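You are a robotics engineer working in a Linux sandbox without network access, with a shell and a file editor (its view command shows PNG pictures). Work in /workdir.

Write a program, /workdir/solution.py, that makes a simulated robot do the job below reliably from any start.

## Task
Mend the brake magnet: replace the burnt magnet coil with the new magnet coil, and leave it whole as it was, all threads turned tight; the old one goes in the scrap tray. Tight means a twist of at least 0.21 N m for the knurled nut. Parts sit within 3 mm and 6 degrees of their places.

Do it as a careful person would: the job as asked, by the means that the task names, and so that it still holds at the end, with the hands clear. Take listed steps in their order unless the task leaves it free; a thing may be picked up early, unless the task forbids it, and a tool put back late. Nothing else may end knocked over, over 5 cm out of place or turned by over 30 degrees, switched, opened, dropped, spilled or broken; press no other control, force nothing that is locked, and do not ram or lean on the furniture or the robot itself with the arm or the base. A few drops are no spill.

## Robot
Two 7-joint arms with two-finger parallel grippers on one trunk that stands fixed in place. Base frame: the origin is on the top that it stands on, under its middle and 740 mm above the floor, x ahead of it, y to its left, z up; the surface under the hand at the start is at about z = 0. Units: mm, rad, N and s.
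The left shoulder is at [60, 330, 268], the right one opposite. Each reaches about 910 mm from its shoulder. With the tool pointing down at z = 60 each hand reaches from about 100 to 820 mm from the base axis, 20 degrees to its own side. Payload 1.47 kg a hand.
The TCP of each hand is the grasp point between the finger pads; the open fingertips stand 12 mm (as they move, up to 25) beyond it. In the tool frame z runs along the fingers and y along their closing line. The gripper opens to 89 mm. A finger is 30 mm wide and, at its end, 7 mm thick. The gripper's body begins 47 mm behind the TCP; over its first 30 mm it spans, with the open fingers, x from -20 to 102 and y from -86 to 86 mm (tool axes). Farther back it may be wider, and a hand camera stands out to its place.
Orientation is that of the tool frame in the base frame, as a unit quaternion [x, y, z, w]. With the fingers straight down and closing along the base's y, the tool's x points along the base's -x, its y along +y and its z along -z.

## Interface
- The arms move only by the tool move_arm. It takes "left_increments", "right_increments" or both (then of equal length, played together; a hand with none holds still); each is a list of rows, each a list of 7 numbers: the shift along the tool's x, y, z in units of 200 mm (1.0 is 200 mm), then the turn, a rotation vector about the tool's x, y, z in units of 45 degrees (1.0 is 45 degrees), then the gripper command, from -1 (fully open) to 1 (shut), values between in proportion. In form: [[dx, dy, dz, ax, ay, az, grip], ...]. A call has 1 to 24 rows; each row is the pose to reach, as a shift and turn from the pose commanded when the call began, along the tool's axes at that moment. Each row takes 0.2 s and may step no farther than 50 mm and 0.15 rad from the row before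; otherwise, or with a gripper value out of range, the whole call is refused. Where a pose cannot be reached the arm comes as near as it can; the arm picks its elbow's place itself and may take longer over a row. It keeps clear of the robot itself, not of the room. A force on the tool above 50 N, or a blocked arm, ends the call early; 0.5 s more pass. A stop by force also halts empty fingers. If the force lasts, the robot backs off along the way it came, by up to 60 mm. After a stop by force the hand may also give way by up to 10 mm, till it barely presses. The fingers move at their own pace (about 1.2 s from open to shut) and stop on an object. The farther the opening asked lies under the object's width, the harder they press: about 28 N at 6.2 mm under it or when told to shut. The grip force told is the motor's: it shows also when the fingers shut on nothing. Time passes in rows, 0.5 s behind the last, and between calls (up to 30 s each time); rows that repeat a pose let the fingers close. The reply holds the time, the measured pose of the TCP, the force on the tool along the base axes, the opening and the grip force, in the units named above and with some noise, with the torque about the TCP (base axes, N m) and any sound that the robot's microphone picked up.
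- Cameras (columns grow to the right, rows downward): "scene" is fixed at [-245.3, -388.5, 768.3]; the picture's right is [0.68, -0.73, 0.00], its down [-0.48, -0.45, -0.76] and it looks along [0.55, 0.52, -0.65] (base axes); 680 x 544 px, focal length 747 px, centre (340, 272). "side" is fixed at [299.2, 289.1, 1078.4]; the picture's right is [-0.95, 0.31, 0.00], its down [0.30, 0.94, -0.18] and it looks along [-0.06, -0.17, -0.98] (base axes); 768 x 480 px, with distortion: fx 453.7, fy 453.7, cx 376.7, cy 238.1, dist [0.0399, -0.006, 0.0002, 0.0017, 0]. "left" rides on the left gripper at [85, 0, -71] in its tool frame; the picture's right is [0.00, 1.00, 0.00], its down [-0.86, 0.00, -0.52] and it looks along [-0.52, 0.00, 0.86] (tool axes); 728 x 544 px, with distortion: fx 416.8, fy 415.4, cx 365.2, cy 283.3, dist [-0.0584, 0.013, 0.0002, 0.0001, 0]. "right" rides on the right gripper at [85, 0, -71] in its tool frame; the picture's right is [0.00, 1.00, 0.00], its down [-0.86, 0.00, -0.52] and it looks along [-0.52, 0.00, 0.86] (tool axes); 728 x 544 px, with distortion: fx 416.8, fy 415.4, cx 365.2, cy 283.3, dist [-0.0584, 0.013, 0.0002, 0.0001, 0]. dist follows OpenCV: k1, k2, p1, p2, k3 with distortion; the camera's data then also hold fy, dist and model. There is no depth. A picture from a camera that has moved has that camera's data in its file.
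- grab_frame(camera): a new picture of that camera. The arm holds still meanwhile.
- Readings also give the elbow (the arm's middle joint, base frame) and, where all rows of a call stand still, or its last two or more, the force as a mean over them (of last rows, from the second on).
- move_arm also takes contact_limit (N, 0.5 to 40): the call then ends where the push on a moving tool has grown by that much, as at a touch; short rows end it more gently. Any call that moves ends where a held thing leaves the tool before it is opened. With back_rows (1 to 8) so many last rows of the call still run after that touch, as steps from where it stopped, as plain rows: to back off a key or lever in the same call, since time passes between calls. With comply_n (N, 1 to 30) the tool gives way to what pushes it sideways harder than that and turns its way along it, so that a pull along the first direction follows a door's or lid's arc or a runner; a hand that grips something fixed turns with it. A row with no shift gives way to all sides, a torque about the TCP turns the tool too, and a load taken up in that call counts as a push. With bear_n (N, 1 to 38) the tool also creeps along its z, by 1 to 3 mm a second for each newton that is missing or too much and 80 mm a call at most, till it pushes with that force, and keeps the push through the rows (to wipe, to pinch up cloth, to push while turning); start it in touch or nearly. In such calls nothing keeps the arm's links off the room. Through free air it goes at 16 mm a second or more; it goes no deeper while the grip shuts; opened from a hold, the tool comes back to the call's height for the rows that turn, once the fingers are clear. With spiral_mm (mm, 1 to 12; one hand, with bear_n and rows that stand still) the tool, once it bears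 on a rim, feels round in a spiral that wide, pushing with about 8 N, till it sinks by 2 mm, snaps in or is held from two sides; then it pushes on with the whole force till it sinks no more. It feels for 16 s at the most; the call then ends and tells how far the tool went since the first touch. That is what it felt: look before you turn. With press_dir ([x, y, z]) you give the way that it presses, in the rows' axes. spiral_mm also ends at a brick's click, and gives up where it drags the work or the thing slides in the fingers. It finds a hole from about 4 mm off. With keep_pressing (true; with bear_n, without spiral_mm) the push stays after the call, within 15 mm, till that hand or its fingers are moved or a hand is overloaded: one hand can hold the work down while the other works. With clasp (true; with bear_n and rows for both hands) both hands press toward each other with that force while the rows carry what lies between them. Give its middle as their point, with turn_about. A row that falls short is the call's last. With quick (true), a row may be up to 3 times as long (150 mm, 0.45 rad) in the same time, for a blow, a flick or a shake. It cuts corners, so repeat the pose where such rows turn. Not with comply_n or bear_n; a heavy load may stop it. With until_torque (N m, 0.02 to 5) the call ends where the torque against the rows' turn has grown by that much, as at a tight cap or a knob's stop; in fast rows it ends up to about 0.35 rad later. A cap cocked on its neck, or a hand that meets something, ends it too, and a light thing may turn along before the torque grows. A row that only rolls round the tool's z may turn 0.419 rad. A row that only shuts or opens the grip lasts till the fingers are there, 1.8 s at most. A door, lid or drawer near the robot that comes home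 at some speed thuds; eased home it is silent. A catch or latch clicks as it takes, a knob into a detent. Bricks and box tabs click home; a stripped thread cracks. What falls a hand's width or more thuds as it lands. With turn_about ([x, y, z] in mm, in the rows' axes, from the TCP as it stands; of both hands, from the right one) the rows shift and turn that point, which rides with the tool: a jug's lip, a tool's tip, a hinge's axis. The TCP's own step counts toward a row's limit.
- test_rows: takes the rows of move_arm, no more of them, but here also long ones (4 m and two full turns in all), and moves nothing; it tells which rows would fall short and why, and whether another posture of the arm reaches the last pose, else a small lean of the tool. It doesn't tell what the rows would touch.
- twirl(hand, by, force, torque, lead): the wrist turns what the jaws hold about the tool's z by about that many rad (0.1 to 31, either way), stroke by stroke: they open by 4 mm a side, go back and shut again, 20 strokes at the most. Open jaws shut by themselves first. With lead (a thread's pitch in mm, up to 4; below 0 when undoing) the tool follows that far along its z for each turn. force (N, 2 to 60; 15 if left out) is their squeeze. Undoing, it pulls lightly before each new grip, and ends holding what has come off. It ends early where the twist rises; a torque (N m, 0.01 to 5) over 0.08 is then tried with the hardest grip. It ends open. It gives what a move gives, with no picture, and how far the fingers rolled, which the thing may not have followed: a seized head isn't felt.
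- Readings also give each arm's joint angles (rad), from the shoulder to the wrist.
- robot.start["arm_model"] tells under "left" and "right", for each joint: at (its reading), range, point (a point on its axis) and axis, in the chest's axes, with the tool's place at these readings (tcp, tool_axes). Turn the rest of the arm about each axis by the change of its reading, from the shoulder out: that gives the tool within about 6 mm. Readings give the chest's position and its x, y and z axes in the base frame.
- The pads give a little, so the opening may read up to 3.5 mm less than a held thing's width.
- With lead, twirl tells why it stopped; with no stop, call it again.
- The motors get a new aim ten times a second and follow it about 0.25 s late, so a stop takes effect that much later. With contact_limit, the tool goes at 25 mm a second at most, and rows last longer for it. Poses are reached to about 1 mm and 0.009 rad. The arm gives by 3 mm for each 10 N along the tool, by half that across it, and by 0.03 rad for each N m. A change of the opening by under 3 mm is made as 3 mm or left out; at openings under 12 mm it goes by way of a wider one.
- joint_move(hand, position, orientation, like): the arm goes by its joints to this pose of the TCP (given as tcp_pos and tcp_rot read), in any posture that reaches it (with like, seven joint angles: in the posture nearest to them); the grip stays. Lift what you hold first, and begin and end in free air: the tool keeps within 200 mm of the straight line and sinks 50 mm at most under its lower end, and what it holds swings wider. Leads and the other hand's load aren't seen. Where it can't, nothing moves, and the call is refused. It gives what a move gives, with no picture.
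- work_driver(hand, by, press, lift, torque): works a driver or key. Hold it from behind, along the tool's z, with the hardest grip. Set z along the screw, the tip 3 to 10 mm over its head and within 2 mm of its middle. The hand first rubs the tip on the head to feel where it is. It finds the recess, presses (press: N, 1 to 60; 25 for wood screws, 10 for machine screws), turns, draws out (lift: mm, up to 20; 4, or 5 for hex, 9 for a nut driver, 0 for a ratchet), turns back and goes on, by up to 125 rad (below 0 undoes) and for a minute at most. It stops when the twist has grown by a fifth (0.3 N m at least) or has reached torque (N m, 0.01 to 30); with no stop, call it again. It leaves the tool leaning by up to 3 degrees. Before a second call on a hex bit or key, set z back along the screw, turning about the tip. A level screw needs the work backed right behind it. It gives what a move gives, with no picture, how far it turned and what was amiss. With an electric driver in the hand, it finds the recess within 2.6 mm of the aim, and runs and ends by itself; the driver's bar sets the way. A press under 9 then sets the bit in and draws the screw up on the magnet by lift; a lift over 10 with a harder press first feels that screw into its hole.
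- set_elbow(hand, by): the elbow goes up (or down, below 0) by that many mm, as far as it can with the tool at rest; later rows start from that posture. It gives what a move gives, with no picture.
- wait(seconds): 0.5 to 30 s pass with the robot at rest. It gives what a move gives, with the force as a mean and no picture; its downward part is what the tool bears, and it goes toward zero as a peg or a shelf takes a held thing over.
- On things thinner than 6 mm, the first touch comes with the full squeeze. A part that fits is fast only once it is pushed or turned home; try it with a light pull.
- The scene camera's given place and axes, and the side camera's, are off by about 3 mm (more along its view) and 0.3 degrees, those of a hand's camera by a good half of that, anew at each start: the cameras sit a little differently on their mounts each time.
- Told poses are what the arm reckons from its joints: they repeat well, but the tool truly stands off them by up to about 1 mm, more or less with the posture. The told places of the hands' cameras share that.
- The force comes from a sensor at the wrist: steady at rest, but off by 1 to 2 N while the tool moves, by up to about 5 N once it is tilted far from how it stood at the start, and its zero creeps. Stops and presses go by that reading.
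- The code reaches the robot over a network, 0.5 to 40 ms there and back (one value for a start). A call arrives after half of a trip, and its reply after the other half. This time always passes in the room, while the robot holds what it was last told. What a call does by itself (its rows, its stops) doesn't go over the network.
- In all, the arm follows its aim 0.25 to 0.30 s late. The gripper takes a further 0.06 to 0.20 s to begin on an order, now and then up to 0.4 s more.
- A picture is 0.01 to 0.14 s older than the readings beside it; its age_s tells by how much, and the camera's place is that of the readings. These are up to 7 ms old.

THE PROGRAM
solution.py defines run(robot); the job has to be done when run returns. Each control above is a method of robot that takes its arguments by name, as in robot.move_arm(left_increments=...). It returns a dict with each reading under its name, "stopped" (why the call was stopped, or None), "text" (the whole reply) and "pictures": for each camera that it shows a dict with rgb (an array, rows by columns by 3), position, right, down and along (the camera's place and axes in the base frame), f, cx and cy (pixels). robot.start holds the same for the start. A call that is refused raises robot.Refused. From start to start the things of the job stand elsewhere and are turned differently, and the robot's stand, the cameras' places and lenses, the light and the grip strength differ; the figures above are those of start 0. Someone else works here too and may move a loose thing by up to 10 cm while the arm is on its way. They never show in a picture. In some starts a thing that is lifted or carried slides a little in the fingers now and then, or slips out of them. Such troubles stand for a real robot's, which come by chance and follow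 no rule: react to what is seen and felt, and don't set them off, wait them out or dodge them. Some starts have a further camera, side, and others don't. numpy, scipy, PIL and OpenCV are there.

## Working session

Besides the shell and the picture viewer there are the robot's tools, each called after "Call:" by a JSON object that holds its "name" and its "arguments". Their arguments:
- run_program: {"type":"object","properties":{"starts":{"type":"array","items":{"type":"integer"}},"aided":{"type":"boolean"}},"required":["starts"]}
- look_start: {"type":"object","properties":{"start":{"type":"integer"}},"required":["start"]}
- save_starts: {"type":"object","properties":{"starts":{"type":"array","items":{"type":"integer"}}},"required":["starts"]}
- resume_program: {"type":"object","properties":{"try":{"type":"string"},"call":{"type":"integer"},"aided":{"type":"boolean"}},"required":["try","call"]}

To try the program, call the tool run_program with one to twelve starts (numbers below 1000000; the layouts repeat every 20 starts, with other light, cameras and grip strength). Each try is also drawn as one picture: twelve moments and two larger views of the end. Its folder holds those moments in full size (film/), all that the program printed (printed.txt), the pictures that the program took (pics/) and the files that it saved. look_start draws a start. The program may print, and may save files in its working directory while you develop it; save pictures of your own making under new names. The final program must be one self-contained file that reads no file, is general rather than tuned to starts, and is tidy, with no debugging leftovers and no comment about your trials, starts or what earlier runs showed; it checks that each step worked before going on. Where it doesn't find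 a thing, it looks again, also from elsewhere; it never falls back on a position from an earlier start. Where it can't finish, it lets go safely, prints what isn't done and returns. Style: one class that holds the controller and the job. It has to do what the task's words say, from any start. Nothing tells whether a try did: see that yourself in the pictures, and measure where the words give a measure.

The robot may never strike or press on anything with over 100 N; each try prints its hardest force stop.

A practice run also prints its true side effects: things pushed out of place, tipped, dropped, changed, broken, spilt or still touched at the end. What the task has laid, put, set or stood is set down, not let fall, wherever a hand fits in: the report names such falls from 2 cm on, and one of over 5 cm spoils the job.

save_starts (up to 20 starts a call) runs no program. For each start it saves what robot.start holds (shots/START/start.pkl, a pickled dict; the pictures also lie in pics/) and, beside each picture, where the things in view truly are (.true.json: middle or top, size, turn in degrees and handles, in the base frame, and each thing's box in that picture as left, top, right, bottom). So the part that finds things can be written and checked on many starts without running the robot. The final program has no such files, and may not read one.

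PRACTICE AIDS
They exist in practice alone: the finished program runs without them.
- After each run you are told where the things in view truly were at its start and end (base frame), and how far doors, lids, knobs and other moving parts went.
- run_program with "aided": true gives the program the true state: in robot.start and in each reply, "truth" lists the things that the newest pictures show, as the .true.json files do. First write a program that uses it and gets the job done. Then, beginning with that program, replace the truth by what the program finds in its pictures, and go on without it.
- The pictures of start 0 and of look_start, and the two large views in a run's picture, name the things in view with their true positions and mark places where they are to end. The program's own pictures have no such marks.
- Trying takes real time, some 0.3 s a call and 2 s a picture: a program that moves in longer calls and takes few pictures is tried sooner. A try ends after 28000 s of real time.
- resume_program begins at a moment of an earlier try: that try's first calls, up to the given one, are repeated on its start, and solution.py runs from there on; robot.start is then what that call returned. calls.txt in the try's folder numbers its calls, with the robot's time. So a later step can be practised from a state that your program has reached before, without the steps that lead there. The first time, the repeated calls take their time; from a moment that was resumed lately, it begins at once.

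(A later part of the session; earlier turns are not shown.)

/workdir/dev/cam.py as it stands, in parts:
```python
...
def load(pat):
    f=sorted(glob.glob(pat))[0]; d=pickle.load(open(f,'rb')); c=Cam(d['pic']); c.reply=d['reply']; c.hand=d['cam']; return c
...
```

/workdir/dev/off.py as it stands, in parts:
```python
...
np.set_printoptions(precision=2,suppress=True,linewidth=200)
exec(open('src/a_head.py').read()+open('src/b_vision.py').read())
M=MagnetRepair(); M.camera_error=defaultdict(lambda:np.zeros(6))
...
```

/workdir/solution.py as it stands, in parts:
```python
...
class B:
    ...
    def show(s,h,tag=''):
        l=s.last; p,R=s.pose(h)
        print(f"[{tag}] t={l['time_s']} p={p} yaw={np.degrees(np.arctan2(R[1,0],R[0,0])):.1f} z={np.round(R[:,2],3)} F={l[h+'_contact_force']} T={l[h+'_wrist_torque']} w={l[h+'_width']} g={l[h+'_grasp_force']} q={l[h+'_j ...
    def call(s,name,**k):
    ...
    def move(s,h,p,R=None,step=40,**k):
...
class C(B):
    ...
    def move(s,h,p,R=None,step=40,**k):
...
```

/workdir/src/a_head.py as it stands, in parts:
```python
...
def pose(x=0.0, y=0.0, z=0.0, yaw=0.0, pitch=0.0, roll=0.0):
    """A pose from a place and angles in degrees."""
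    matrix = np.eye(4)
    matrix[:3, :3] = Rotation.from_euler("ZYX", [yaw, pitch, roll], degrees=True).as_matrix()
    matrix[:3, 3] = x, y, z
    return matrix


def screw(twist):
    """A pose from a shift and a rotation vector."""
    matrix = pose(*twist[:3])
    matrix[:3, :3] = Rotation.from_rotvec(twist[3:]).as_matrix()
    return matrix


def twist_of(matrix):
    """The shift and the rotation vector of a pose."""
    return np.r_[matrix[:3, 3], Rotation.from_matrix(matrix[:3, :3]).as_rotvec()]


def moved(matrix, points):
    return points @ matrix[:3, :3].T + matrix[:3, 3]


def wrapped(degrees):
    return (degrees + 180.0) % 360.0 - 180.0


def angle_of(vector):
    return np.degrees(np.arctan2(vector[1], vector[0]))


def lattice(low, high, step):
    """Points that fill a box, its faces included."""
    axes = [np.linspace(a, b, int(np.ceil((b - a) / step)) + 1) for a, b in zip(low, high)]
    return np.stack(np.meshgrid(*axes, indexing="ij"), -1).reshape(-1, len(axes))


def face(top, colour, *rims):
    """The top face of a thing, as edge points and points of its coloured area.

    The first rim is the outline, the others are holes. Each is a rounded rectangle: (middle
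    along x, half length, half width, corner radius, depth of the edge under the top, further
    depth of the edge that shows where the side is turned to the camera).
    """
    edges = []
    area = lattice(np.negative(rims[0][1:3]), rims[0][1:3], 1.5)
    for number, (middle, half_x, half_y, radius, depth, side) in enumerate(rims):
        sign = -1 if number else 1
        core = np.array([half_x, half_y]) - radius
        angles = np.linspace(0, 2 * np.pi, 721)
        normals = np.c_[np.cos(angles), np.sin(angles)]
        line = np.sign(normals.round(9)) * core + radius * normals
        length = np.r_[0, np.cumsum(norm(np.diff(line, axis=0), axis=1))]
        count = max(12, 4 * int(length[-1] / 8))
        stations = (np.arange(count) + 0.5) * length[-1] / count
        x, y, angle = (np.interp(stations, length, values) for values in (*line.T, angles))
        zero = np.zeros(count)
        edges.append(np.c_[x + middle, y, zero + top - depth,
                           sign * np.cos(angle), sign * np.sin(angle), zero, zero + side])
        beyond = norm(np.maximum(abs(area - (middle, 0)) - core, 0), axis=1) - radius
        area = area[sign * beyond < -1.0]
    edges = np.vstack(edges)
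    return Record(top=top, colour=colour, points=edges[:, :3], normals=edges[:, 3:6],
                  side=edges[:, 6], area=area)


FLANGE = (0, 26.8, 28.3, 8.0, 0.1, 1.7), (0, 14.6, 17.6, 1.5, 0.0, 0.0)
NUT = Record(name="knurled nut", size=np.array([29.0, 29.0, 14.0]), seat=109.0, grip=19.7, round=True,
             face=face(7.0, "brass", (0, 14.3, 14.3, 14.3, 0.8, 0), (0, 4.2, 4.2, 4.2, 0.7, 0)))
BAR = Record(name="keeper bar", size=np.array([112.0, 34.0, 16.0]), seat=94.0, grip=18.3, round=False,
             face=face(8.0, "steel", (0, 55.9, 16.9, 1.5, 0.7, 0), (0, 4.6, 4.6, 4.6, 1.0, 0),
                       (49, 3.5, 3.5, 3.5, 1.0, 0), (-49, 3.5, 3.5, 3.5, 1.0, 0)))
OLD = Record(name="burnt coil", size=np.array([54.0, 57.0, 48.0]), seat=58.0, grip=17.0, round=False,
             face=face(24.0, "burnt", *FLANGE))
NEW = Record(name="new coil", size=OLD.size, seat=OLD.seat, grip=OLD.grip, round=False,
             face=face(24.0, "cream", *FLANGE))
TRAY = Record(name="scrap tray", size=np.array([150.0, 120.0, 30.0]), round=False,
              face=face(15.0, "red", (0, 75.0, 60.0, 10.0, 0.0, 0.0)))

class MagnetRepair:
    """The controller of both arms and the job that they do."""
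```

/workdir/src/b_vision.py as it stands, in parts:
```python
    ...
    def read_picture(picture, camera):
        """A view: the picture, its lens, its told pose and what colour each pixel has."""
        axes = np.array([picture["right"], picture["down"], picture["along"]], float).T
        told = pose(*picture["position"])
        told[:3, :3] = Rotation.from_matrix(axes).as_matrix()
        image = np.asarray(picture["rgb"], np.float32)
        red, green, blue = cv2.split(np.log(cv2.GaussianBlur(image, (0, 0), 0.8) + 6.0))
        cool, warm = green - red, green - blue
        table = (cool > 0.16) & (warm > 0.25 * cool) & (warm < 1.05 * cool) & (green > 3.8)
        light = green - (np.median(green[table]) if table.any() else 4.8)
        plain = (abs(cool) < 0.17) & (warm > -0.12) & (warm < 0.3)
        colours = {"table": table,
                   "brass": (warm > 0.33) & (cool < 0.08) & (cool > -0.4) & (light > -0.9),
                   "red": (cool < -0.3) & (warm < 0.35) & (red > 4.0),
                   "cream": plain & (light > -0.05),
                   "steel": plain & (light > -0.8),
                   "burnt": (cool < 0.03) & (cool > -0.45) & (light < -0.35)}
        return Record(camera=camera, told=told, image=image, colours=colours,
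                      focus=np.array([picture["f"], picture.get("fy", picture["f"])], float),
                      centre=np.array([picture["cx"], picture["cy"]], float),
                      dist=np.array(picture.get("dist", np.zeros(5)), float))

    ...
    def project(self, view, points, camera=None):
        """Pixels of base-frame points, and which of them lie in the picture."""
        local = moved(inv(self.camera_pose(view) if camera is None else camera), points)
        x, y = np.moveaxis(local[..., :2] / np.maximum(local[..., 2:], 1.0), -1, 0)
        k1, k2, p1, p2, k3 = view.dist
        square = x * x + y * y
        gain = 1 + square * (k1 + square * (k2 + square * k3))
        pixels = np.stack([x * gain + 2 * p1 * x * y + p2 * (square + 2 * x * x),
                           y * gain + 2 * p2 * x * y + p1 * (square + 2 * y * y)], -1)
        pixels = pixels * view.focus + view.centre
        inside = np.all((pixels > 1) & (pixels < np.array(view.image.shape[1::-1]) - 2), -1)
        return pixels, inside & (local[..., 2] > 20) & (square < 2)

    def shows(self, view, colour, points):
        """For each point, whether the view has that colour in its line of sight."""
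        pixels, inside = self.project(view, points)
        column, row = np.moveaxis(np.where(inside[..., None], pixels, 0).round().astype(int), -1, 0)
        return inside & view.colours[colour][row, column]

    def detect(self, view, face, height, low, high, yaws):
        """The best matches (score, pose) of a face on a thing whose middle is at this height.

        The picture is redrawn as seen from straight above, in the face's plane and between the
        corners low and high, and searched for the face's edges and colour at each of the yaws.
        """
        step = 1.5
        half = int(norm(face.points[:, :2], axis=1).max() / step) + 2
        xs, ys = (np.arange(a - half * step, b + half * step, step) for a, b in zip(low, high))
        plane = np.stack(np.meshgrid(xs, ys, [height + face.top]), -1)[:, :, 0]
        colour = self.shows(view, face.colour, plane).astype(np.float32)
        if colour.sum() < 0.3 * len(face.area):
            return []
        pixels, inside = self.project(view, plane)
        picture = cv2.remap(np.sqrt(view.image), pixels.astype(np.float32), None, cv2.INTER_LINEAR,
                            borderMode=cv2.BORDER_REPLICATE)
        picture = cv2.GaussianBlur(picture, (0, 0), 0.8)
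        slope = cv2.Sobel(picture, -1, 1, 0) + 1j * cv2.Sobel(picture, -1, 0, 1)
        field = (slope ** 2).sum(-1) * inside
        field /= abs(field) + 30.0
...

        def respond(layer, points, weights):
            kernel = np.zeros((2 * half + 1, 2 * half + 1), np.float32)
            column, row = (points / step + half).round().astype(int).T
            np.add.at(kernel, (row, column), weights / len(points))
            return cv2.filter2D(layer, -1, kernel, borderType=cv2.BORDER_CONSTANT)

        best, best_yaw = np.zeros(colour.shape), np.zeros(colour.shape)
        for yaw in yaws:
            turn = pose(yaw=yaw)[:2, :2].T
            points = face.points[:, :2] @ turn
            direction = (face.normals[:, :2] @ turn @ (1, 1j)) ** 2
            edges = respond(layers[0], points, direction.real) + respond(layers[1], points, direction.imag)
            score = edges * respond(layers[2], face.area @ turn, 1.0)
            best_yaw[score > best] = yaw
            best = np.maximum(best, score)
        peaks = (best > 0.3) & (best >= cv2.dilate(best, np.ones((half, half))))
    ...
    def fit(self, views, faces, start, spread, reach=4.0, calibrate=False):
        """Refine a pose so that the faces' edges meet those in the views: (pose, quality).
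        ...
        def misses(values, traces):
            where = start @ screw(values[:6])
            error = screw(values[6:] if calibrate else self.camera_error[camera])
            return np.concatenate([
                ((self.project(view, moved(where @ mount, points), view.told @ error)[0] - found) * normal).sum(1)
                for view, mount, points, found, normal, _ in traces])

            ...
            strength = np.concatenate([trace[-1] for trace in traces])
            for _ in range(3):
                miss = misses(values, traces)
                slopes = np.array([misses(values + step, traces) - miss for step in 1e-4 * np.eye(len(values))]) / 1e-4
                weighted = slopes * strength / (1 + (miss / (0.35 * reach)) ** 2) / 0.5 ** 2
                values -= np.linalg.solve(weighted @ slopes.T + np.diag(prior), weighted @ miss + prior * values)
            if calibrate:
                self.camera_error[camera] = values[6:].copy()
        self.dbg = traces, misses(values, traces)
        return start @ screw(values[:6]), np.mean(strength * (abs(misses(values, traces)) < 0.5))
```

```bash
cd /workdir && cat dev/e10.py | head -60; cut -c1-150 runs/011_start0/printed.txt | tail -45; python3 -c "
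import pickle
for s in range(20):
    d=pickle.load(open(f'shots/{s}/start.pkl','rb')); print(s,d['left_joint angles'][6],d['right_joint angles'][6],end=' | ')"
```

```text
def run(robot):
    b=C(robot); h='right'
    def log(tag):
        T=b.last[h+'_wrist_torque']; w=b.last[h+'_width']; p,R=b.pose(h); st=b.last['stopped']; tx=b.last['text']
        r=robot.grab_frame(camera=h); t=b.truth('knurled nut',r)
        print(tag,'hand %.1f'%np.degrees(np.arctan2(R[1,0],R[0,0])),'nut',t['yaw'],'T',T,'w',w,(st or '')[:60],[l for l in tx.split('\n') if 'sound' in l or 'hear' in l or 'crack' in l])
    def reset(yaw=130):
        b.width(h,40); b.move(h,[245,100,128.5],down(yaw)); b.width(h,0)
    def loosen():
        reset(60); b.raw(h,[(0,-0.1*i,1) for i in range(1,9)]); log('  loosened')
    b.extra=lambda:None
    loosen()
    for step,lims in ((0.05,(0.2,0.25,0.3,0.35,0.4)),(0.15,(0.25,0.35,0.45,0.6)),(0.4,(0.25,0.45,0.6,None))):
        for lim in lims:
            reset(); n=min(24,int(2.4/step))
            b.raw(h,[(0,step*i,1) for i in range(1,n+1)],**({'until_torque':lim} if lim else {})); log(f'step {step} lim {lim}')
        loosen()
  loosened hand 106.0 nut -44.0 T [-0.04, 0.03, -0.03] w 28.8  []
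step 0.05 lim 0.2 hand 79.9 nut -92.0 T [-0.08, -0.06, -0.13] w 28.8 stopped in row 19 (right hand): the torque grew by the amoun []
step 0.05 lim 0.25 hand 119.9 nut -95.0 T [0.06, 0.0, -0.11] w 28.8 stopped in row 5 (right hand): the torque grew by the amount []
step 0.05 lim 0.3 hand 118.5 nut -97.0 T [-0.04, 0.03, -0.24] w 28.8 stopped in row 6 (right hand): the torque grew by the amount []
step 0.05 lim 0.35 hand 114.7 nut -98.0 T [-0.05, 0.07, -0.19] w 28.8 stopped in row 7 (right hand): the torque grew by the amount []
step 0.05 lim 0.4 hand 62.1 nut -100.0 T [-0.09, 0.03, 0.33] w 29.2  []
  loosened hand 106.3 nut -66.0 T [-0.06, 0.04, -0.01] w 28.8  []
step 0.15 lim 0.25 hand 93.2 nut -97.0 T [-0.02, 0.09, -0.28] w 28.8 stopped in row 6 (right hand): the torque grew by the amount []
step 0.15 lim 0.35 hand 111.8 nut -99.0 T [-0.02, 0.03, -0.12] w 28.8 stopped in row 3 (right hand): the torque grew by the amount []
step 0.15 lim 0.45 hand -6.5 nut -100.0 T [-0.06, -0.01, 0.32] w 29.2  []
step 0.15 lim 0.6 hand -6.7 nut -101.0 T [-0.05, -0.03, 0.31] w 29.2  []
  loosened hand 106.2 nut -67.0 T [0.01, -0.03, -0.01] w 28.8  []
step 0.4 lim 0.25 hand 85.2 nut -86.0 T [-0.05, 0.06, -0.04] w 28.8 stopped in row 4 (right hand): the torque grew by the amount []
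step 0.4 lim 0.45 hand 16.1 nut -103.0 T [-0.02, -0.04, 0.38] w 28.8  []
step 0.4 lim 0.6 hand 15.9 nut -104.0 T [0.0, -0.04, 0.31] w 28.8  []
step 0.4 lim None hand 15.7 nut -104.0 T [0.06, 0.02, 0.14] w 28.8  []
  loosened hand 105.7 nut -104.0 T [-0.01, 0.0, -0.14] w 28.8  []
0 -2.337 -2.442 | 1 -2.421 -2.426 | 2 -2.403 -2.466 | 3 2.709 -2.442 | 4 -2.388 2.496 | 5 -2.574 -2.452 | 6 2.545 -2.435 | 7 -2.702 -2.445 | 8 -2.534 -2.775 | 9 -2.505 -2.463 | 10 -2.426 -2.447 | 11 -2.152 -2.628 | 12 2.45 -2.173 | 13 -2.47 -2.421 | 14 -2.484 -2.433 | 15 -2.737 -2.478 | 16 2.033 -2.403 | 17 -2.498 -2.445 | 18 -2.416 -2.412 | 19 -2.325 -2.44 | 
```

```bash
cd /workdir && sed -n 1,70p dev/e7.py | cut -c1-220; grep -h "fall short\|in reach" runs/005_start0/printed.txt | head -3 | cut -c1-600
```

```text
def run(robot):
    b=C(robot); h='right'
    m=np.array([245,100,0.]); t0=time.time()
    b.call('move_arm',right_increments=[[0,0,0,0,0,0,1]]*3,bear_n=6,spiral_mm=3); b.show(h,'spiral'); b.extra(); b.cmd[h]=b.pose(h); b.snap(h,'spiral')
    for i in range(4):
        b.call('move_arm',right_increments=[[0,0,0,0,0,0.4*j/(np.pi/4),1] for j in (1,2)],bear_n=4); b.show(h,'turn'); b.extra()
    b.cmd[h]=b.pose(h); b.snap(h,'turned')
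    b.raw(h,[(-3,0,1)]*3); b.show(h,'pull')
    b.raw(h,[(3,0,1)]*2); b.show(h,'back')
    for k in range(16):
        rows=[(0,0,G(38))]+[(0,-0.4*i,G(38)) for i in range(1,9)]+[(0,-3.2,1)]
        b.raw(h,rows)
        b.raw(h,[(0.637*i/8,0.4*i,1) for i in range(1,9)],until_torque=0.15); b.show(h,f'stroke {k}')
        if b.last['stopped']: break
    b.snap(h,'tight')
    for i in range(14):
        b.raw(h,[(0,0.03,1)]*3); b.show(h,'more'); b.extra()
    print('real',time.time()-t0)
{'stopped': None, 'text': "left hand would fall short: row 1, 2 (row 1: the arm would meet the robot's body; short by 37.0 mm and 0.227 rad; no clear posture reaches the last pose from here)", 'left hand would fall short': "row 1, 2 (row 1: the arm would meet the robot's body; short by 37.0 mm and 0.227 rad; no clear posture reaches the last pose from here)", 'truth': [{'name': 'magnet coil', 'centre': [334.0, 75.0, 24.0], 'size': [54.0, 57.0, 48.0], 'yaw': 144.0, 'tilt': 0, 'foot_top_z': [0.0, 48.0]}, {'name': 'keeper bar', 'centre': [245.0, 100.0, 94.0], 'size': [112.0, 34.0, 16.0], 'yaw': -
{'stopped': None, 'text': 'every row is in reach', 'every row is in reach': '', 'truth': [{'name': 'magnet coil', 'centre': [334.0, 75.0, 24.0], 'size': [54.0, 57.0, 48.0], 'yaw': 144.0, 'tilt': 0, 'foot_top_z': [0.0, 48.0]}, {'name': 'keeper bar', 'centre': [245.0, 100.0, 94.0], 'size': [112.0, 34.0, 16.0], 'yaw': -90.0, 'tilt': 0, 'foot_top_z': [86.0, 102.0]}, {'name': 'knurled nut', 'centre': [245.0, 100.0, 109.0], 'size': [29.0, 29.0, 14.0], 'yaw': -90.0, 'tilt': 0, 'foot_top_z': [102.0, 116.0]}, {'name': 'burnt magnet coil', 'centre': [245.0, 100.0, 58.0], 'size': [54.0, 57.0, 48.0], 'yaw
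(178, 279) left -225 left hand would fall short: row 2, 3 (row 2: the arm would meet the robot's body; short by 42.0 mm and 0.0 rad; no clear posture reaches the last pose from here; it does with the tool turned by [0.0, 0.524, 0.0] rad about the base axes)
```

```bash
cd /workdir && python3 - <<'E'
s=open('src/b_vision.py').read()
s=s.replace('''        return Record(camera=camera, told=told, image=image, colours=colours,
''','''        return Record(camera=camera, told=told, image=image, colours=colours,
                      size=np.array(image.shape[1::-1]),
''')
s=s.replace("(pixels < np.array(view.image.shape[1::-1]) - 2)","(pixels < view.size - 2)")
s=s.replace("def detect(self, view, face, height, low, high, yaws):","def detect(self, view, face, height, low, high):")
s=s.replace("and searched for the face's edges and colour at each of the yaws.","and searched for the face's edges and colour at every turn.")
s=s.replace('''        step = 1.5
        half = int(norm(face.points[:, :2], axis=1).max() / step) + 2
''','''        radii = norm(face.points[:, :2], axis=1)
        step = max(1.5, radii.max() / 30)
        half = int(radii.max() / step) + 2
''')
s=s.replace("if colour.sum() < 0.3 * len(face.area):","if colour.sum() * step ** 2 < 0.6 * len(face.area):")
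s=s.replace("for yaw in yaws:","for yaw in np.arange(0, 180, 180 if face.round else 150 * step / radii.max()):")
s=s.replace("        self.dbg = traces, misses(values, traces)\n","")
open('src/b_vision.py','w').write(s)
s=open('src/a_head.py').read()
s=s.replace("side=edges[:, 6], area=area)","side=edges[:, 6], area=area, round=rims[0][1] == rims[0][3])")
s=s.replace(" round=True,","").replace(" round=False,","")
s=s.replace('''class MagnetRepair:
    """The controller of both arms and the job that they do."""
''','''PARTS = NUT, BAR, OLD, NEW, TRAY
CORE = [((-78, -38, 0), (78, 38, 18)), ((-60, -22, 0), (60, 22, 34)),
        ((-57, -17, 0), (57, 17, 95)), ((-4, -4, 0), (4, 4, 115))]
PITCH = 1.25            # of the stud's thread
STROKE = 178.0          # degrees that the nut is turned with one grip
TIGHT = 0.21            # N m
HOVER = 170.0           # height of the TCP at which hand and load clear the magnet
OPEN = 89.0
WORK_AREA = (-20.0, -520.0), (620.0, 520.0)
Setback = InterruptedError      # a step went wrong and may be tried again


class MagnetRepair:
    """The controller of both arms and the job that they do."""

    def __init__(self, robot):
        self.robot, self.reply = robot, robot.start
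        self.camera_error = {camera: np.zeros(6) for camera in robot.start["pictures"]}
        chest = pose(*robot.start["chest position"])
        chest[:3, :3] = np.transpose(robot.start["chest axes"])
        self.arms = {}
        for self.hand, side in (("left", 1), ("right", -1)):
            shoulder = moved(chest, np.array(robot.start["arm_model"][self.hand]["point"][0]))
            self.arms[self.hand] = Record(side=side, shoulder=shoulder[:2], aim=self.tcp(), opening=OPEN)
        self.seen = []          # every view so far, cut down to where it shows bare table
        self.magnet = None      # on the table, under the stud
        self.sweep = None       # the hand's yaw halfway through a stroke on the nut
        self.where = {}         # each thing's pose as last known, by name
        self.load = None        # the part in the fingers, and its pose in the tool frame
''')
open('src/a_head.py','w').write(s)
E
cat > src/c_motion.py <<'E'
    # ------------------------------------------------------------------ moving

    @property
    def arm(self):
        return self.arms[self.hand]

    def reading(self, name):
        return np.array(self.reply[f"{self.hand}_{name}"], float)

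    def tcp(self):
        matrix = pose(*self.reading("tcp_pos"))
        matrix[:3, :3] = Rotation.from_quat(self.reading("tcp_rot")).as_matrix()
        return matrix

    def rows(self, poses, openings):
        """The argument of move_arm or test_rows that leads through these poses."""
        units = np.repeat([200.0, np.pi / 4], 3)
        rows = [np.r_[twist_of(inv(self.arm.aim) @ target) / units, 1 - 2 * opening / OPEN].round(6).tolist()
                for target, opening in zip(poses, openings)]
        return {f"{self.hand}_increments": rows}

    def play(self, poses, openings=None, **options):
        """One call of move_arm; tells whether a touch or a twist that was asked for ended it."""
        arm = self.arm
        openings = openings or [arm.opening] * len(poses)
        self.reply = self.robot.move_arm(**self.rows(poses, openings), **options)
        arm.opening = openings[-1]
        stopped = self.reply["stopped"] or ""
        if "row's line" in stopped:
            way = poses[-1][:3, 3] - arm.aim[:3, 3]
            share = (self.tcp() - arm.aim)[:3, 3] @ way / max(way @ way, 1e-6)
            arm.aim = pose(*share * way) @ arm.aim
        elif "bear_n" in options:
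            arm.aim = pose(z=-0.3 * max(0.0, self.reading("contact_force")[2])) @ self.tcp()
        else:
            arm.aim = self.tcp() if stopped else poses[-1]
        if self.load and ("left the tool" in stopped or self.reading("width") < self.load.width - 5):
            part, self.load = self.load.part, None
            self.where[part.name] = None
            raise Setback(f"the {part.name} slipped out of the fingers")
        if "passed its limit" in stopped or "blocked" in stopped:
            raise Setback("the hand met something")
        return bool(stopped)

    def jaws(self, opening):
        """Bring the fingers to an opening (0 is the full squeeze); returns their measured width."""
        self.play([self.arm.aim], [min(opening, OPEN)])
        return float(self.reading("width"))

    def polar(self, target, near=0.0):
        """A tool pose as radius and bearing from the shoulder, height, wrist spin and tilt."""
        offset = target[:2, 3] - self.arm.shoulder
        bearing, yaw = angle_of(offset), angle_of(target[:, 1]) + 90
        tilt = twist_of(inv(pose(yaw=yaw, roll=180)) @ target)[3:]
        return np.r_[norm(offset), bearing, target[2, 3], near + wrapped(yaw - bearing - near), tilt]

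    def from_polar(self, radius, bearing, height, spin, *tilt):
        x, y = self.arm.shoulder + radius * pose(yaw=bearing)[:2, 0]
        return pose(x, y, height, bearing + spin, roll=180) @ screw(np.r_[0, 0, 0, tilt or (0, 0, 0)])

    def route(self, goals, step, turn):
        """Poses through the goals, on arcs round the shoulder and within the wrist's range."""
        poses = []
        here = self.polar(self.arm.aim, self.arm.side * np.degrees(self.reading("joint angles")[6]))
        for goal in goals:
            there = self.polar(goal)
            change = there - here
            length = norm([change[0], np.radians(change[1]) * max(here[0], there[0]), change[2]])
            angle = np.radians(abs(change[1] + change[3])) + 1.6 * norm(change[4:])
            count = int(np.ceil(max(length / step, angle / turn, 1e-3)))
            poses += [self.from_polar(*here + change * number / count) for number in range(1, count + 1)]
            here = there
        return poses

    def waypoints(self, goal):
        """Up, over and down to the goal, where the way there is more than a short step."""
        here = self.arm.aim
        step = twist_of(inv(here) @ goal)
        if norm(goal[:2, 3] - here[:2, 3]) < 12 and norm(step[3:]) < 0.2:
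            return [goal]
        lifted = [pose(z=HOVER - end[2, 3]) @ end for end in (here, goal) if end[2, 3] < HOVER - 3]
        return lifted + [goal]

    def reachable(self, goal, *further):
        if max(abs(self.polar(target)[3]) for target in (goal, *further)) > 170:
            return False
        poses = self.route(self.waypoints(goal) + list(further), 150.0, 0.7)
        try:
            text = self.robot.test_rows(**self.rows(poses, [self.arm.opening] * len(poses)))["text"]
        except self.robot.Refused:
            return False
        return "fall short" not in text

    def travel(self, goal):
        """Go through free air. What the arm then reads keeps the commanded pose in step."""
        for _ in range(3):
            poses = self.route(self.waypoints(goal), 30.0 if self.load else 42.0, 0.14)
            for first in range(0, len(poses), 20):
                self.play(poses[first:first + 20])
            gap = twist_of(inv(goal) @ self.tcp())
            if norm(gap[:3]) < 3 and norm(gap[3:]) < 0.03:
                self.arm.aim = goal @ screw(0.25 * gap)
                return
            self.arm.aim = self.tcp()
        raise Setback("the arm did not get where it was sent")

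    def slide(self, goal, step, **options):
        """Go straight to a goal of like orientation; tells whether a touch ended the move."""
        start = self.arm.aim
        change = twist_of(inv(start) @ goal)
        count = int(max(norm(change[:3]) / step, norm(change[3:]) / 0.1)) + 1
        poses = [start @ screw(change * number / count) for number in range(1, count + 1)]
        return any(self.play(poses[first:first + 24], **options) for first in range(0, count, 24))

    def lower(self, goal, limit, step=2.0, beyond=5.0):
        """Go down, a little beyond the goal, till something bears; returns the height left over it."""
        height = self.tcp()[2, 3] - goal[2, 3]
        for _ in range(6):
            touched = self.slide(pose(z=-beyond) @ goal, step, contact_limit=limit)
            before, height = height, self.tcp()[2, 3] - goal[2, 3]
            if not touched or height < 2.0 or before - height < 0.7:
                break
        return height

    def use(self, hand):
        """Work with this hand from now on; the other one is put out of its way."""
        if hand != self.hand:
            self.travel(pose(z=max(0.0, 330 - self.arm.aim[2, 3])) @ self.arm.aim)
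            self.travel(self.from_polar(380.0, 70.0 * self.arm.side, 380.0, 0.0))
            self.hand = hand

    # ------------------------------------------------------------------ room to move

    def boxes(self, without=None):
        """(pose, low corner, high corner) of everything whose place is known."""
        boxes = [] if self.magnet is None else [(self.magnet, *np.array(box, float)) for box in CORE]
        for part in PARTS:
            where, half = self.where.get(part.name), part.size / 2
            if where is None or part is without:
                continue
            if part is TRAY:
                for wall in np.diag(part.size - 3)[:2]:
                    boxes += [(where, wall - half, half), (where, -half, half - wall)]
            else:
                boxes.append((where, -half, half))
        return boxes

    def gaps(self, points, without=None):
        """How far each point is from the nearest known thing."""
        gaps = np.full(len(points), np.inf)
        for where, low, high in self.boxes(without):
            local = moved(inv(where), points)
            gaps = np.minimum(gaps, norm(local - np.clip(local, low, high), axis=1))
        return gaps

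    def seen_free(self, points):
        """For each point, whether some view has looked through it on to the bare table."""
        return np.any([self.shows(view, "table", points) for view in self.seen], axis=0)

    @staticmethod
    def hand_points(opening):
        """Points that fill the fingers, the gripper and its camera, in the tool frame."""
        pad = opening / 2
        reach = np.interp(opening, (30, 57, 75, OPEN), (25, 22, 21, 13))
        finger = np.vstack([lattice((-15, pad, 8), (15, pad + 8, reach), 8),
                            lattice((-15, pad, -8), (15, pad + 15, 8), 8),
                            lattice((-18, pad, -47), (18, pad + 40, -15), 11)])
        return np.vstack([finger, finger * (1, -1, 1), lattice((-22, -75, -77), (22, 75, -47), 11),
                          lattice((22, -28, -100), (106, 28, -47), 11),
                          lattice((-42, -55, -160), (42, 55, -77), 14)])

    def crowding(self, tool, opening, part):
        """How doubtful it is that the hand fits in at this pose: 0 if it does, infinite if not."""
        hand = self.hand_points(opening)
        points = np.vstack([moved(tool @ pose(z=-back), hand) for back in (0, 30, 70)])
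        points = points[points[:, 2] < HOVER]
        gap = self.gaps(points, part).min()
        if gap < 2.0 or points[:, 2].min() < 0.0:
            return np.inf
        bases = [arm.shoulder for arm in self.arms.values()] + [(0, 0)]
        strange = np.min([norm(points[:, :2] - base, axis=1) for base in bases], axis=0) > 110
        strange &= self.gaps(points * (1, 1, 0) + (0, 0, 12)) > 40
        unseen = np.sum(~self.seen_free(points[strange]))
        return min(unseen / 10, 6.0) + unseen / 200 + max(0.0, 6.0 - gap)

    def parking_places(self, part):
        """Poses for a part on bare table where the right hand can take it again, best first."""
        cells = lattice((60, -380, 0), (560, 380, 0), 10).reshape(51, 77, 3)
        free = cv2.medianBlur(self.seen_free(cells).astype(np.uint8), 3)
        room = 10 * cv2.distanceTransform(np.pad(free, 1), cv2.DIST_L2, 5)[1:-1, 1:-1].ravel()
        cells = cells.reshape(-1, 3)
        room = np.minimum(room, self.gaps(cells + (0, 0, 12), part) - 10) - norm(part.size[:2]) / 2
        left, right = (norm(cells[:, :2] - self.arms[hand].shoulder, axis=1) for hand in ("left", "right"))
        cost = norm(cells[:, :2] - self.arm.aim[:2, 3], axis=1) - 3 * np.minimum(room, 55)
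        cost[(room < 15) | (left < 230) | (right < 240) | (right > 620) | (cells[:, 0] < 140)] = np.inf
        while np.isfinite(cost.min()):
            x, y, _ = spot = cells[np.argmin(cost)]
            cost[norm(cells - spot, axis=1) < 35] = np.inf
            yield x, y

E
cat > src/d_find.py <<'E'
    # ------------------------------------------------------------------ finding things

    def picture(self, camera=None):
        camera = camera or self.hand
        view = self.read_picture(self.robot.grab_frame(camera=camera)["pictures"][camera], camera)
        self.seen.append(Record(**{**vars(view), "image": None, "colours": {"table": view.colours["table"]}}))
        return view

    def survey(self):
        """Views of the whole work area, from the fixed cameras and from the hand."""
        self.jaws(self.arm.opening if self.load else OPEN)
        views = []
        for x, y, yaw in ((250, 0, 190), (240, 190, 212), (270, 200, 90), (260, 130, -40), (270, -110, 90)):
            station = pose(x, -self.arm.side * y, 330, -self.arm.side * yaw, roll=180)
            if self.reachable(station):
                self.travel(station)
                views.append(self.picture())
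        return views + [self.picture(camera) for camera in self.camera_error if camera not in self.arms]

    def look_at(self, place, height, aside=0.0):
        """A view of a place from above it, or from beside it; None if the hand can't get there."""
        bearing = angle_of(place - self.arm.shoulder)
        spins = [self.polar(self.arm.aim)[3], 0, 60, -60, 120, -120, 160, -160]
        for shift in (aside, 60.0, 130.0):
            for spin in spins:
                tool = pose(*place, height, bearing + spin, roll=180) @ pose(x=shift)
                if self.crowding(tool, self.arm.opening, None) < 3 and self.reachable(tool):
                    self.travel(tool)
                    return self.picture()
        return None

    def measure(self, views, part, guess, spread):
        """Fit a part to the views; its pose, or None if it doesn't look like that part."""
        where, quality = self.fit(views, [(part.face, np.eye(4))], guess, spread)
        area = moved(where, np.c_[part.face.area, np.full(len(part.face.area), part.face.top)])
        colour = np.mean([self.shows(view, part.face.colour, area).mean() for view in views])
        return where if quality > 0.3 and colour > 0.45 else None

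    def matches(self, views, part, height, near=None, radius=140.0):
        """Where the views seem to show a part with its middle at this height, likeliest first."""
        low, high = WORK_AREA if near is None else (near - radius, near + radius)
        found = [(*match, view) for view in views for match in self.detect(view, part.face, height, low, high)]
        return sorted(found, key=lambda match: -match[0])

    def spot(self, views, part, near=None):
        """The pose of a loose part in the best of these views, or None."""
        for score, guess, view in self.matches(views, part, part.size[2] / 2, near)[:3]:
            if score > (0.35 if part is TRAY else 0.5):
                where = self.measure([view], part, guess, (5, 5, 0.1, 1e-3, 1e-3, 0.1))
                if where is not None:
                    return where
        return None

    def search(self, part):
        """Find a loose part that isn't where it was: nearby first, then everywhere with each hand."""
        print(f"looking for the {part.name}")
        self.where[part.name] = None
        view = self.look_at(self.arm.aim[:2, 3], 290.0)
        where = self.spot([view], part) if view else None
        for hand in ("right",) if self.load else ("right", "left"):
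            if where is None:
                self.use(self.hand if self.load else hand)
                where = self.spot(self.survey(), part)
        if where is None:
            raise RuntimeError(f"the {part.name} was not found")
        self.where[part.name] = where

    def find_everything(self):
        self.hand = "left"
        self.use("right")
        for hand in ("right", "left", "right"):
            self.use(hand)
            views = self.survey()
            for part in (NEW, TRAY):
                if self.where.get(part.name) is None:
                    self.where[part.name] = self.spot(views, part)
            if self.magnet is None:
                guesses = [guess for _, guess, _ in self.matches(views, NUT, NUT.seat)[:6]]
                self.use("right")
                any(self.gauge_magnet(guess[:2, 3]) for guess in guesses)
            missing = [part.name for part in (NUT, NEW, TRAY) if self.where.get(part.name) is None]
            if not missing:
                return
        raise RuntimeError("not found: " + ", ".join(missing))

    def gauge_magnet(self, place):
        """Measure the magnet, and with it the hand camera's mounting, from several sides."""
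        faces = [(part.face, pose(z=part.seat)) for part in (NUT, BAR)]
        spread = (5, 5, 1.0, 2e-3, 2e-3, 0.1)
        view = self.look_at(place, 230.0)
        nuts = self.matches([view], NUT, NUT.seat, place, 40.0) if view else []
        bars = self.matches([view], BAR, BAR.seat, nuts[0][1][:2, 3], 6.0) if nuts else []
        if not bars:
            return False
        magnet, quality = self.fit([view], faces, pose(z=-BAR.seat) @ bars[0][1], spread)
        if quality < 0.35:
            return False
        for spin in (-10, -35, 15, -60, 40):
            self.sweep = angle_of(magnet[:2, 3] - self.arm.shoulder) + spin
            stations = [pose(*magnet[:2, 3], 160, self.sweep + share * STROKE, roll=180) for share in (0.5, 0, -0.5)]
            if self.reachable(*stations, pose(z=NUT.seat + NUT.grip - 160) @ stations[-1]):
                break
        views = [view]
        for station in stations:
            self.travel(station)
            views.append(self.picture())
        magnet, quality = self.fit(views, faces, magnet, spread, calibrate=True)
        if quality < 0.4:
            self.camera_error[self.hand] = np.zeros(6)
            return False
        self.magnet = pose(*magnet[:3, 3], angle_of(magnet[:, 0]))
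        for part in (NUT, BAR, OLD):
            self.where[part.name] = self.seat_of(part)
        return True

    def seat_of(self, part):
        return self.magnet @ pose(z=part.seat)

    def seated(self, part):
        where = self.where[part.name]
        return where is not None and norm((where - self.seat_of(part))[:3, 3]) < 3

E
cat > src/e_handle.py <<'E'
    # ------------------------------------------------------------------ taking and placing

    @staticmethod
    def grips(part):
        """(cost, tool pose in the part's frame, width) for each way to grip a part.

        Those that cost nothing are the ones with which the part can be put on the magnet.
        """
        coil = part in (OLD, NEW)
        turns = range(0, 360, 30 if part is NUT else 90 if coil else 180)
        for turn in turns:
            across = coil and turn % 180 != 0
            for lean in (0, 18, -18, 33, -33) if coil else (0,):
                cost = 4.0 * (across or lean != 0) + abs(lean) / 15
                yield cost, pose(z=part.grip, yaw=turn, pitch=lean, roll=180), part.size[0 if across else 1]

    @staticmethod
    def backed_off(tool):
        """The pose from which the tool comes in along its own axis."""
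        return tool @ pose(z=(HOVER - tool[2, 3]) / tool[2, 2])

    def choose_grip(self, part):
        """The handiest grip that fits in and is in reach, changing hands if need be."""
        where = self.where[part.name]
        options = [(cost + self.crowding(where @ grip, width + 16, part), cost, grip, width)
                   for cost, grip, width in self.grips(part)]
        for hand in ("right", "left"):
            if norm(where[:2, 3] - self.arms[hand].shoulder) > 760:
                continue
            self.use(hand)
            for doubt, cost, grip, width in sorted(options, key=lambda o: o[0] + abs(self.polar(where @ o[2])[3]) / 180):
                if np.isfinite(doubt) and self.reachable(self.backed_off(where @ grip), where @ grip):
                    return Record(part=part, grip=grip, width=width, proper=cost == 0 and hand == "right")
        raise Setback(f"no hand can get at the {part.name}")

    def pick(self, part):
        """Take a part from where it is and lift it clear."""
        for _ in range(5):
            if self.where[part.name] is None:
                self.search(part)
            load = self.choose_grip(part)
            planned = self.where[part.name]
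            self.jaws(load.width + 16)
            self.travel(self.backed_off(planned @ load.grip))
            where = planned if self.seated(part) else self.spot([self.picture()], part, planned[:2, 3])
            if where is not None:
                turn = angle_of((inv(where) @ planned)[:, 0])
                where = where @ pose(yaw=turn if part is NUT else 180 * round(turn / 180))
            self.where[part.name] = where
            if where is not None and norm(twist_of(inv(planned) @ where) * np.repeat([1, 60], 3)) < 8:
                break
        else:
            raise Setback(f"the {part.name} did not stay in one place")
        tool = where @ load.grip
        above = self.backed_off(tool)
        self.travel(above)
        self.travel(tool @ pose(z=-60)) if above[2, 3] - tool[2, 3] > 80 else None
        if self.slide(tool, 5.0, contact_limit=7) and self.slide(tool, 3.0, contact_limit=7):
            self.back_away(part, above, f"the fingers met something at the {part.name}")
        if abs(self.jaws(0) - load.width) > 3:
            self.jaws(load.width + 16)
            self.back_away(part, above, f"the fingers did not close on the {part.name}")
        offset = moved(inv(self.tcp()), where[:3, 3]) * (1, 0, 1)
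        load.held = pose(*offset) @ inv(load.grip) @ pose(z=part.grip)
        self.load, self.where[part.name] = load, None
        self.slide(above, 14.0)

    def back_away(self, part, above, why):
        self.slide(above, 20.0)
        self.where[part.name] = None
        raise Setback(why)

    def regauge(self):
        """See how the load lies in the fingers now; tells whether it could be made out."""
        load, view, tool = self.load, self.picture(), self.tcp()
        frame = tool @ pose(*load.held[:3, 3])
        faces = [(load.part.face, inv(frame) @ tool @ load.held)]
        where, quality = self.fit([view], faces, frame, (3, 0.5, 0.05, 5e-3, 2e-3, 5e-3))
        if quality < 0.45 or norm((where - frame)[:3, 3]) > 1.0:
            starts = [pose(x, 0, z, pitch=pitch) for x, z, pitch in
                      ((0, 0, 0), (6, 0, 0), (-6, 0, 0), (0, 7, 0), (0, 0, 9), (0, 0, -9))]
            fits = [self.fit([view], faces, frame @ start, (4, 0.5, 4, 5e-3, 0.15, 5e-3)) for start in starts]
            where, quality = max([(where, quality + 0.03)] + fits, key=lambda fit: fit[1])
        if quality > 0.35:
            load.held = inv(tool) @ where @ faces[0][1]
        print("   regauge", load.part.name, twist_of(inv(frame) @ where).round(3), round(quality, 2))  #DEV
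        return quality > 0.35

    def tool_for(self, where):
        """The tool pose that has the load at this pose."""
        return where @ inv(self.load.held)

    def let_go(self, where):
        load, self.load = self.load, None
        self.jaws(load.width + 14)
        self.where[load.part.name] = where
        self.slide(self.backed_off(self.arm.aim), 25.0)

    def set_down(self, where):
        """Lower the load till it stands at this pose, and let go; False if it met something else."""
        self.travel(pose(z=25) @ self.tool_for(where))
        self.regauge()
        goal = self.tool_for(where)
        self.travel(pose(z=12) @ goal)
        if abs(self.lower(goal, 3.0, beyond=12.0)) > 9:
            self.slide(pose(z=40) @ self.arm.aim, 10.0)
            return False
        self.let_go(where)
        return True

    def fits_at(self, where):
        """Whether the hand has the room and the reach to put its load at this pose."""
        tool = self.tool_for(where)
        return (self.crowding(pose(z=1) @ tool, self.load.width + 14, self.load.part) < 1
                and self.reachable(self.backed_off(tool), tool))

    def park(self):
        """Set the load down on a free piece of the table."""
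        part = self.load.part
        for number, (x, y) in zip(range(12), self.parking_places(part)):
            places = [pose(x, y, part.size[2] / 2, yaw) for yaw in range(0, 360, 45)]
            places.sort(key=lambda where: norm(twist_of(inv(self.arm.aim) @ self.tool_for(where))[3:]))
            for where in places:
                if self.fits_at(where):
                    if self.set_down(where):
                        return
                    break
        raise RuntimeError(f"there is no free place for the {part.name}")

    def fetch(self, part):
        """Have a part in the right hand, gripped so that it can go on the magnet."""
        for _ in range(4):
            if self.load is None:
                self.pick(part)
            if self.load.proper:
                return
            self.park()
        raise Setback(f"the {part.name} could not be gripped squarely")

    def bring_over_stud(self, part, yaws, height):
        """Hold a part this high over its seat, as it lies in the fingers; returns the seated pose."""
        self.fetch(part)
        seats = [self.seat_of(part) @ pose(yaw=yaw) for yaw in yaws]
        seat = min(seats, key=lambda where: abs(self.polar(self.tool_for(where))[3]))
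        self.travel(self.backed_off(self.tool_for(seat)))
        made_out = self.regauge()
        lean = np.degrees(np.arccos(min(1.0, -self.load.held[2, 2])))
        if not made_out or lean > (5 if part is NUT else 9) or abs(self.load.held[0, 3]) > 9:
            self.load.proper = False
            raise Setback(f"the {part.name} has shifted in the fingers")
        self.travel(pose(z=height) @ self.tool_for(seat))
        return seat

    def feel_in(self, force, width):
        """Bear on the rim that the load stands on, and feel round till it sinks."""
        down = inv(self.arm.aim)[:3, :3] @ (0, 0, -1)
        self.play([self.arm.aim] * 3, bear_n=force, spiral_mm=width, press_dir=down.round(4).tolist())

    def put_on(self, part):
        """Lower the new coil on to the core, or the bar on to its dowels, and see that it is home."""
        seat = self.bring_over_stud(part, (0, 180), 58.0 if part is NEW else 32.0)
        goal = self.tool_for(seat)
        height = self.lower(goal, 6.0, step=3.0)
        for _ in range(2):
            if height > 2.5:
                self.feel_in(10, 4)
                height = self.lower(pose(*(self.arm.aim - goal)[:2, 3]) @ goal, 8.0, step=3.0)
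        if height > 2.5:
            self.slide(self.backed_off(self.arm.aim), 10.0)
            raise Setback(f"the {part.name} did not go home")
        self.let_go(self.seat_of(part))
        if not self.is_home(part):
            self.where[part.name] = None
            raise Setback(f"the {part.name} is not seated")

    def is_home(self, part):
        where = self.measure([self.picture()], part, self.seat_of(part), (0.6, 0.6, 3, 0.05, 0.05, 0.05))
        if where is None:
            return False
        error = twist_of(inv(self.seat_of(part)) @ where)
        print("   home", part.name, error.round(3))  #DEV
        return norm(error[:3]) < 2.5 and norm(error[3:5]) < 0.07

    def put_aside(self, part):
        if self.load is None:
            self.pick(part)
        self.park()

    def find_tray(self):
        """Look at the tray once more, as it may have been moved."""
        place = self.where[TRAY.name][:2, 3]
        view = self.look_at(place, HOVER + 15, aside=-35.0 if self.load else 0.0)
        self.where[TRAY.name] = self.spot([view], TRAY, place) if view else None
        if self.where[TRAY.name] is None:
            self.search(TRAY)
        return self.where[TRAY.name], view

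    def scrap_old_coil(self):
        if self.load is None:
            self.pick(OLD)
        tray, _ = self.find_tray()
        spots = [tray @ pose(x, y, OLD.size[2] / 2 - 11, yaw) for x, y in lattice((-36, -20), (36, 20), 20)
                 for yaw in (0, 90, 180, 270)]
        spots.sort(key=lambda where: norm((where - tray)[:2, 3]) + 10 * norm(
            twist_of(inv(self.arm.aim) @ self.tool_for(where))[3:]))
        spots = [where for where in spots if self.polar(self.tool_for(where))[0] > 175]
        where = next((where for where in spots[:40] if self.fits_at(where)), None)
        if where is None:
            self.park()
            raise Setback("the tray is out of this hand's reach")
        if not self.set_down(where):
            raise Setback("the burnt coil did not come down in the tray")

    # ------------------------------------------------------------------ the nut

    def nut_rise(self):
        """How far the nut on the stud stands over its seat, as the camera sees it; None if it isn't there."""
        view = self.picture()
        fits = [self.fit([view], [(NUT.face, np.eye(4))], pose(z=rise) @ self.seat_of(NUT),
                         (0.05, 0.05, 4, 1e-3, 1e-3, 1e-3)) for rise in (0, 5, 10)]
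        where, quality = max(fits, key=lambda fit: fit[1])
        print("   rise", where[2, 3] - self.seat_of(NUT)[2, 3], quality)  #DEV
        return where[2, 3] - self.seat_of(NUT)[2, 3] if quality > 0.4 else None

    def on_nut(self, way, rise):
        """The tool pose from which a stroke begins; way is 1 to do the nut up, -1 to undo it."""
        x, y, z = self.seat_of(NUT)[:3, 3]
        return pose(x, y, z + NUT.grip + max(rise, 0.0), self.sweep + way * STROKE / 2, roll=180)

    def rolls(self, way, count, lead=0.0):
        """Poses that roll the tool through one stroke while it follows a thread of this lead."""
        return [self.arm.aim @ pose(z=lead * angle / 360, yaw=angle)
                for angle in np.linspace(0, way * STROKE, count + 1)[1:]]

    def take_nut(self, way, rise):
        """Close the fingers on the nut on the stud, with a whole stroke ahead of them."""
        start, opening = self.on_nut(way, rise), NUT.size[0] + 11
        back = self.rolls(-way, 8)
        if norm(twist_of(inv(back[-1]) @ start) * np.repeat([1, 60], 3)) < 0.6:
            self.play([self.arm.aim, *back, back[-1]], [opening] * 9 + [0])
        else:
            self.jaws(opening)
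            if norm((self.arm.aim - start)[:3, 3]) < 12:
                self.travel_round(start)
            else:
                self.travel(pose(z=20) @ start)
                if self.lower(start, 7.0, step=4.0, beyond=0.0) > 2:
                    raise Setback("the fingers met something at the nut")
            self.jaws(0)
        if abs(self.reading("width") - NUT.size[0]) > 3:
            raise Setback("the fingers did not close on the nut")

    def travel_round(self, goal):
        poses = self.route([goal], 40.0, 0.14)
        for first in range(0, len(poses), 20):
            self.play(poses[first:first + 20])

    def thread_holds(self):
        """Pull lightly at the gripped nut. If it comes, the hand stays up with it."""
        rest, force = self.arm.aim, self.reading("contact_force")[2]
        height = self.tcp()[2, 3]
        self.play([pose(z=4) @ rest] * 3)
        holds = self.reading("contact_force")[2] < -3.5 and self.tcp()[2, 3] - rest[2, 3] < 2.8
        print("   pull", force, self.reading("contact_force")[2], self.tcp()[2, 3] - height)  #DEV
        if holds:
            self.play([rest])
        return holds

    def unscrew_nut(self):
        if self.load is None and self.where[NUT.name] is not None:
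            self.travel(self.backed_off(self.on_nut(-1, 0.0)))
            rise = self.nut_rise()
            if rise is None:
                self.where[NUT.name] = None
                raise Setback("the nut is not on the stud")
            for _ in range(24):
                self.take_nut(-1, rise)
                self.play(self.rolls(-1, 8, PITCH))
                rise += PITCH * STROKE / 360
                if rise > 5.0 and not self.thread_holds():
                    break
            else:
                raise Setback("the nut did not come off")
            self.load = Record(part=NUT, width=NUT.size[0], held=pose(z=NUT.grip, roll=180), proper=True)
            self.where[NUT.name] = None
            self.slide(self.backed_off(self.arm.aim), 10.0)
        self.put_aside(NUT)

    def start_nut(self):
        """Set the nut on the stud and turn it, bearing lightly, till the thread has it."""
        start = self.on_nut(1, 0.0)
        seat = self.bring_over_stud(NUT, [angle_of((inv(self.magnet) @ start)[:, 0])], 17.0)
        goal = self.tool_for(seat)
        rise = self.lower(pose(z=7) @ goal, 3.0, beyond=0.0) + 7
        for _ in range(2):
            if rise > 9.5:
                self.feel_in(6, 4)
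                rise = self.tcp()[2, 3] - goal[2, 3]
        print("   entered", rise)  #DEV
        if rise > 9.5:
            self.slide(self.backed_off(self.arm.aim), 10.0)
            raise Setback("the nut did not go on to the stud")
        for _ in range(4):
            down = (inv(self.arm.aim)[:3, :3] @ (0, 0, -1)).round(4).tolist()
            self.play([seat @ pose(yaw=-angle) @ inv(seat) @ self.arm.aim for angle in np.linspace(0, STROKE, 24)],
                      bear_n=4, press_dir=down)
            self.play([self.tcp()])
            if self.thread_holds():
                self.load, self.where[NUT.name] = None, self.seat_of(NUT)
                self.jaws(NUT.size[0] + 11)
                self.slide(self.backed_off(self.arm.aim), 20.0)
                return
            self.lower(pose(z=-6) @ self.arm.aim, 3.0, beyond=0.0)
            load, self.load = self.load, None
            self.take_nut(1, rise)
            self.load = Record(part=NUT, width=load.width, held=pose(z=NUT.grip, roll=180), proper=True)
        self.slide(self.backed_off(self.arm.aim), 10.0)
        raise Setback("the thread did not take the nut")

    def screw_nut_on(self):
        if not self.seated(NUT):
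            self.start_nut()
        self.travel(self.backed_off(self.on_nut(-1, 0.0)))
        rise = self.nut_rise()
        if rise is None:
            self.where[NUT.name] = None
            raise Setback("the nut is not on the stud")
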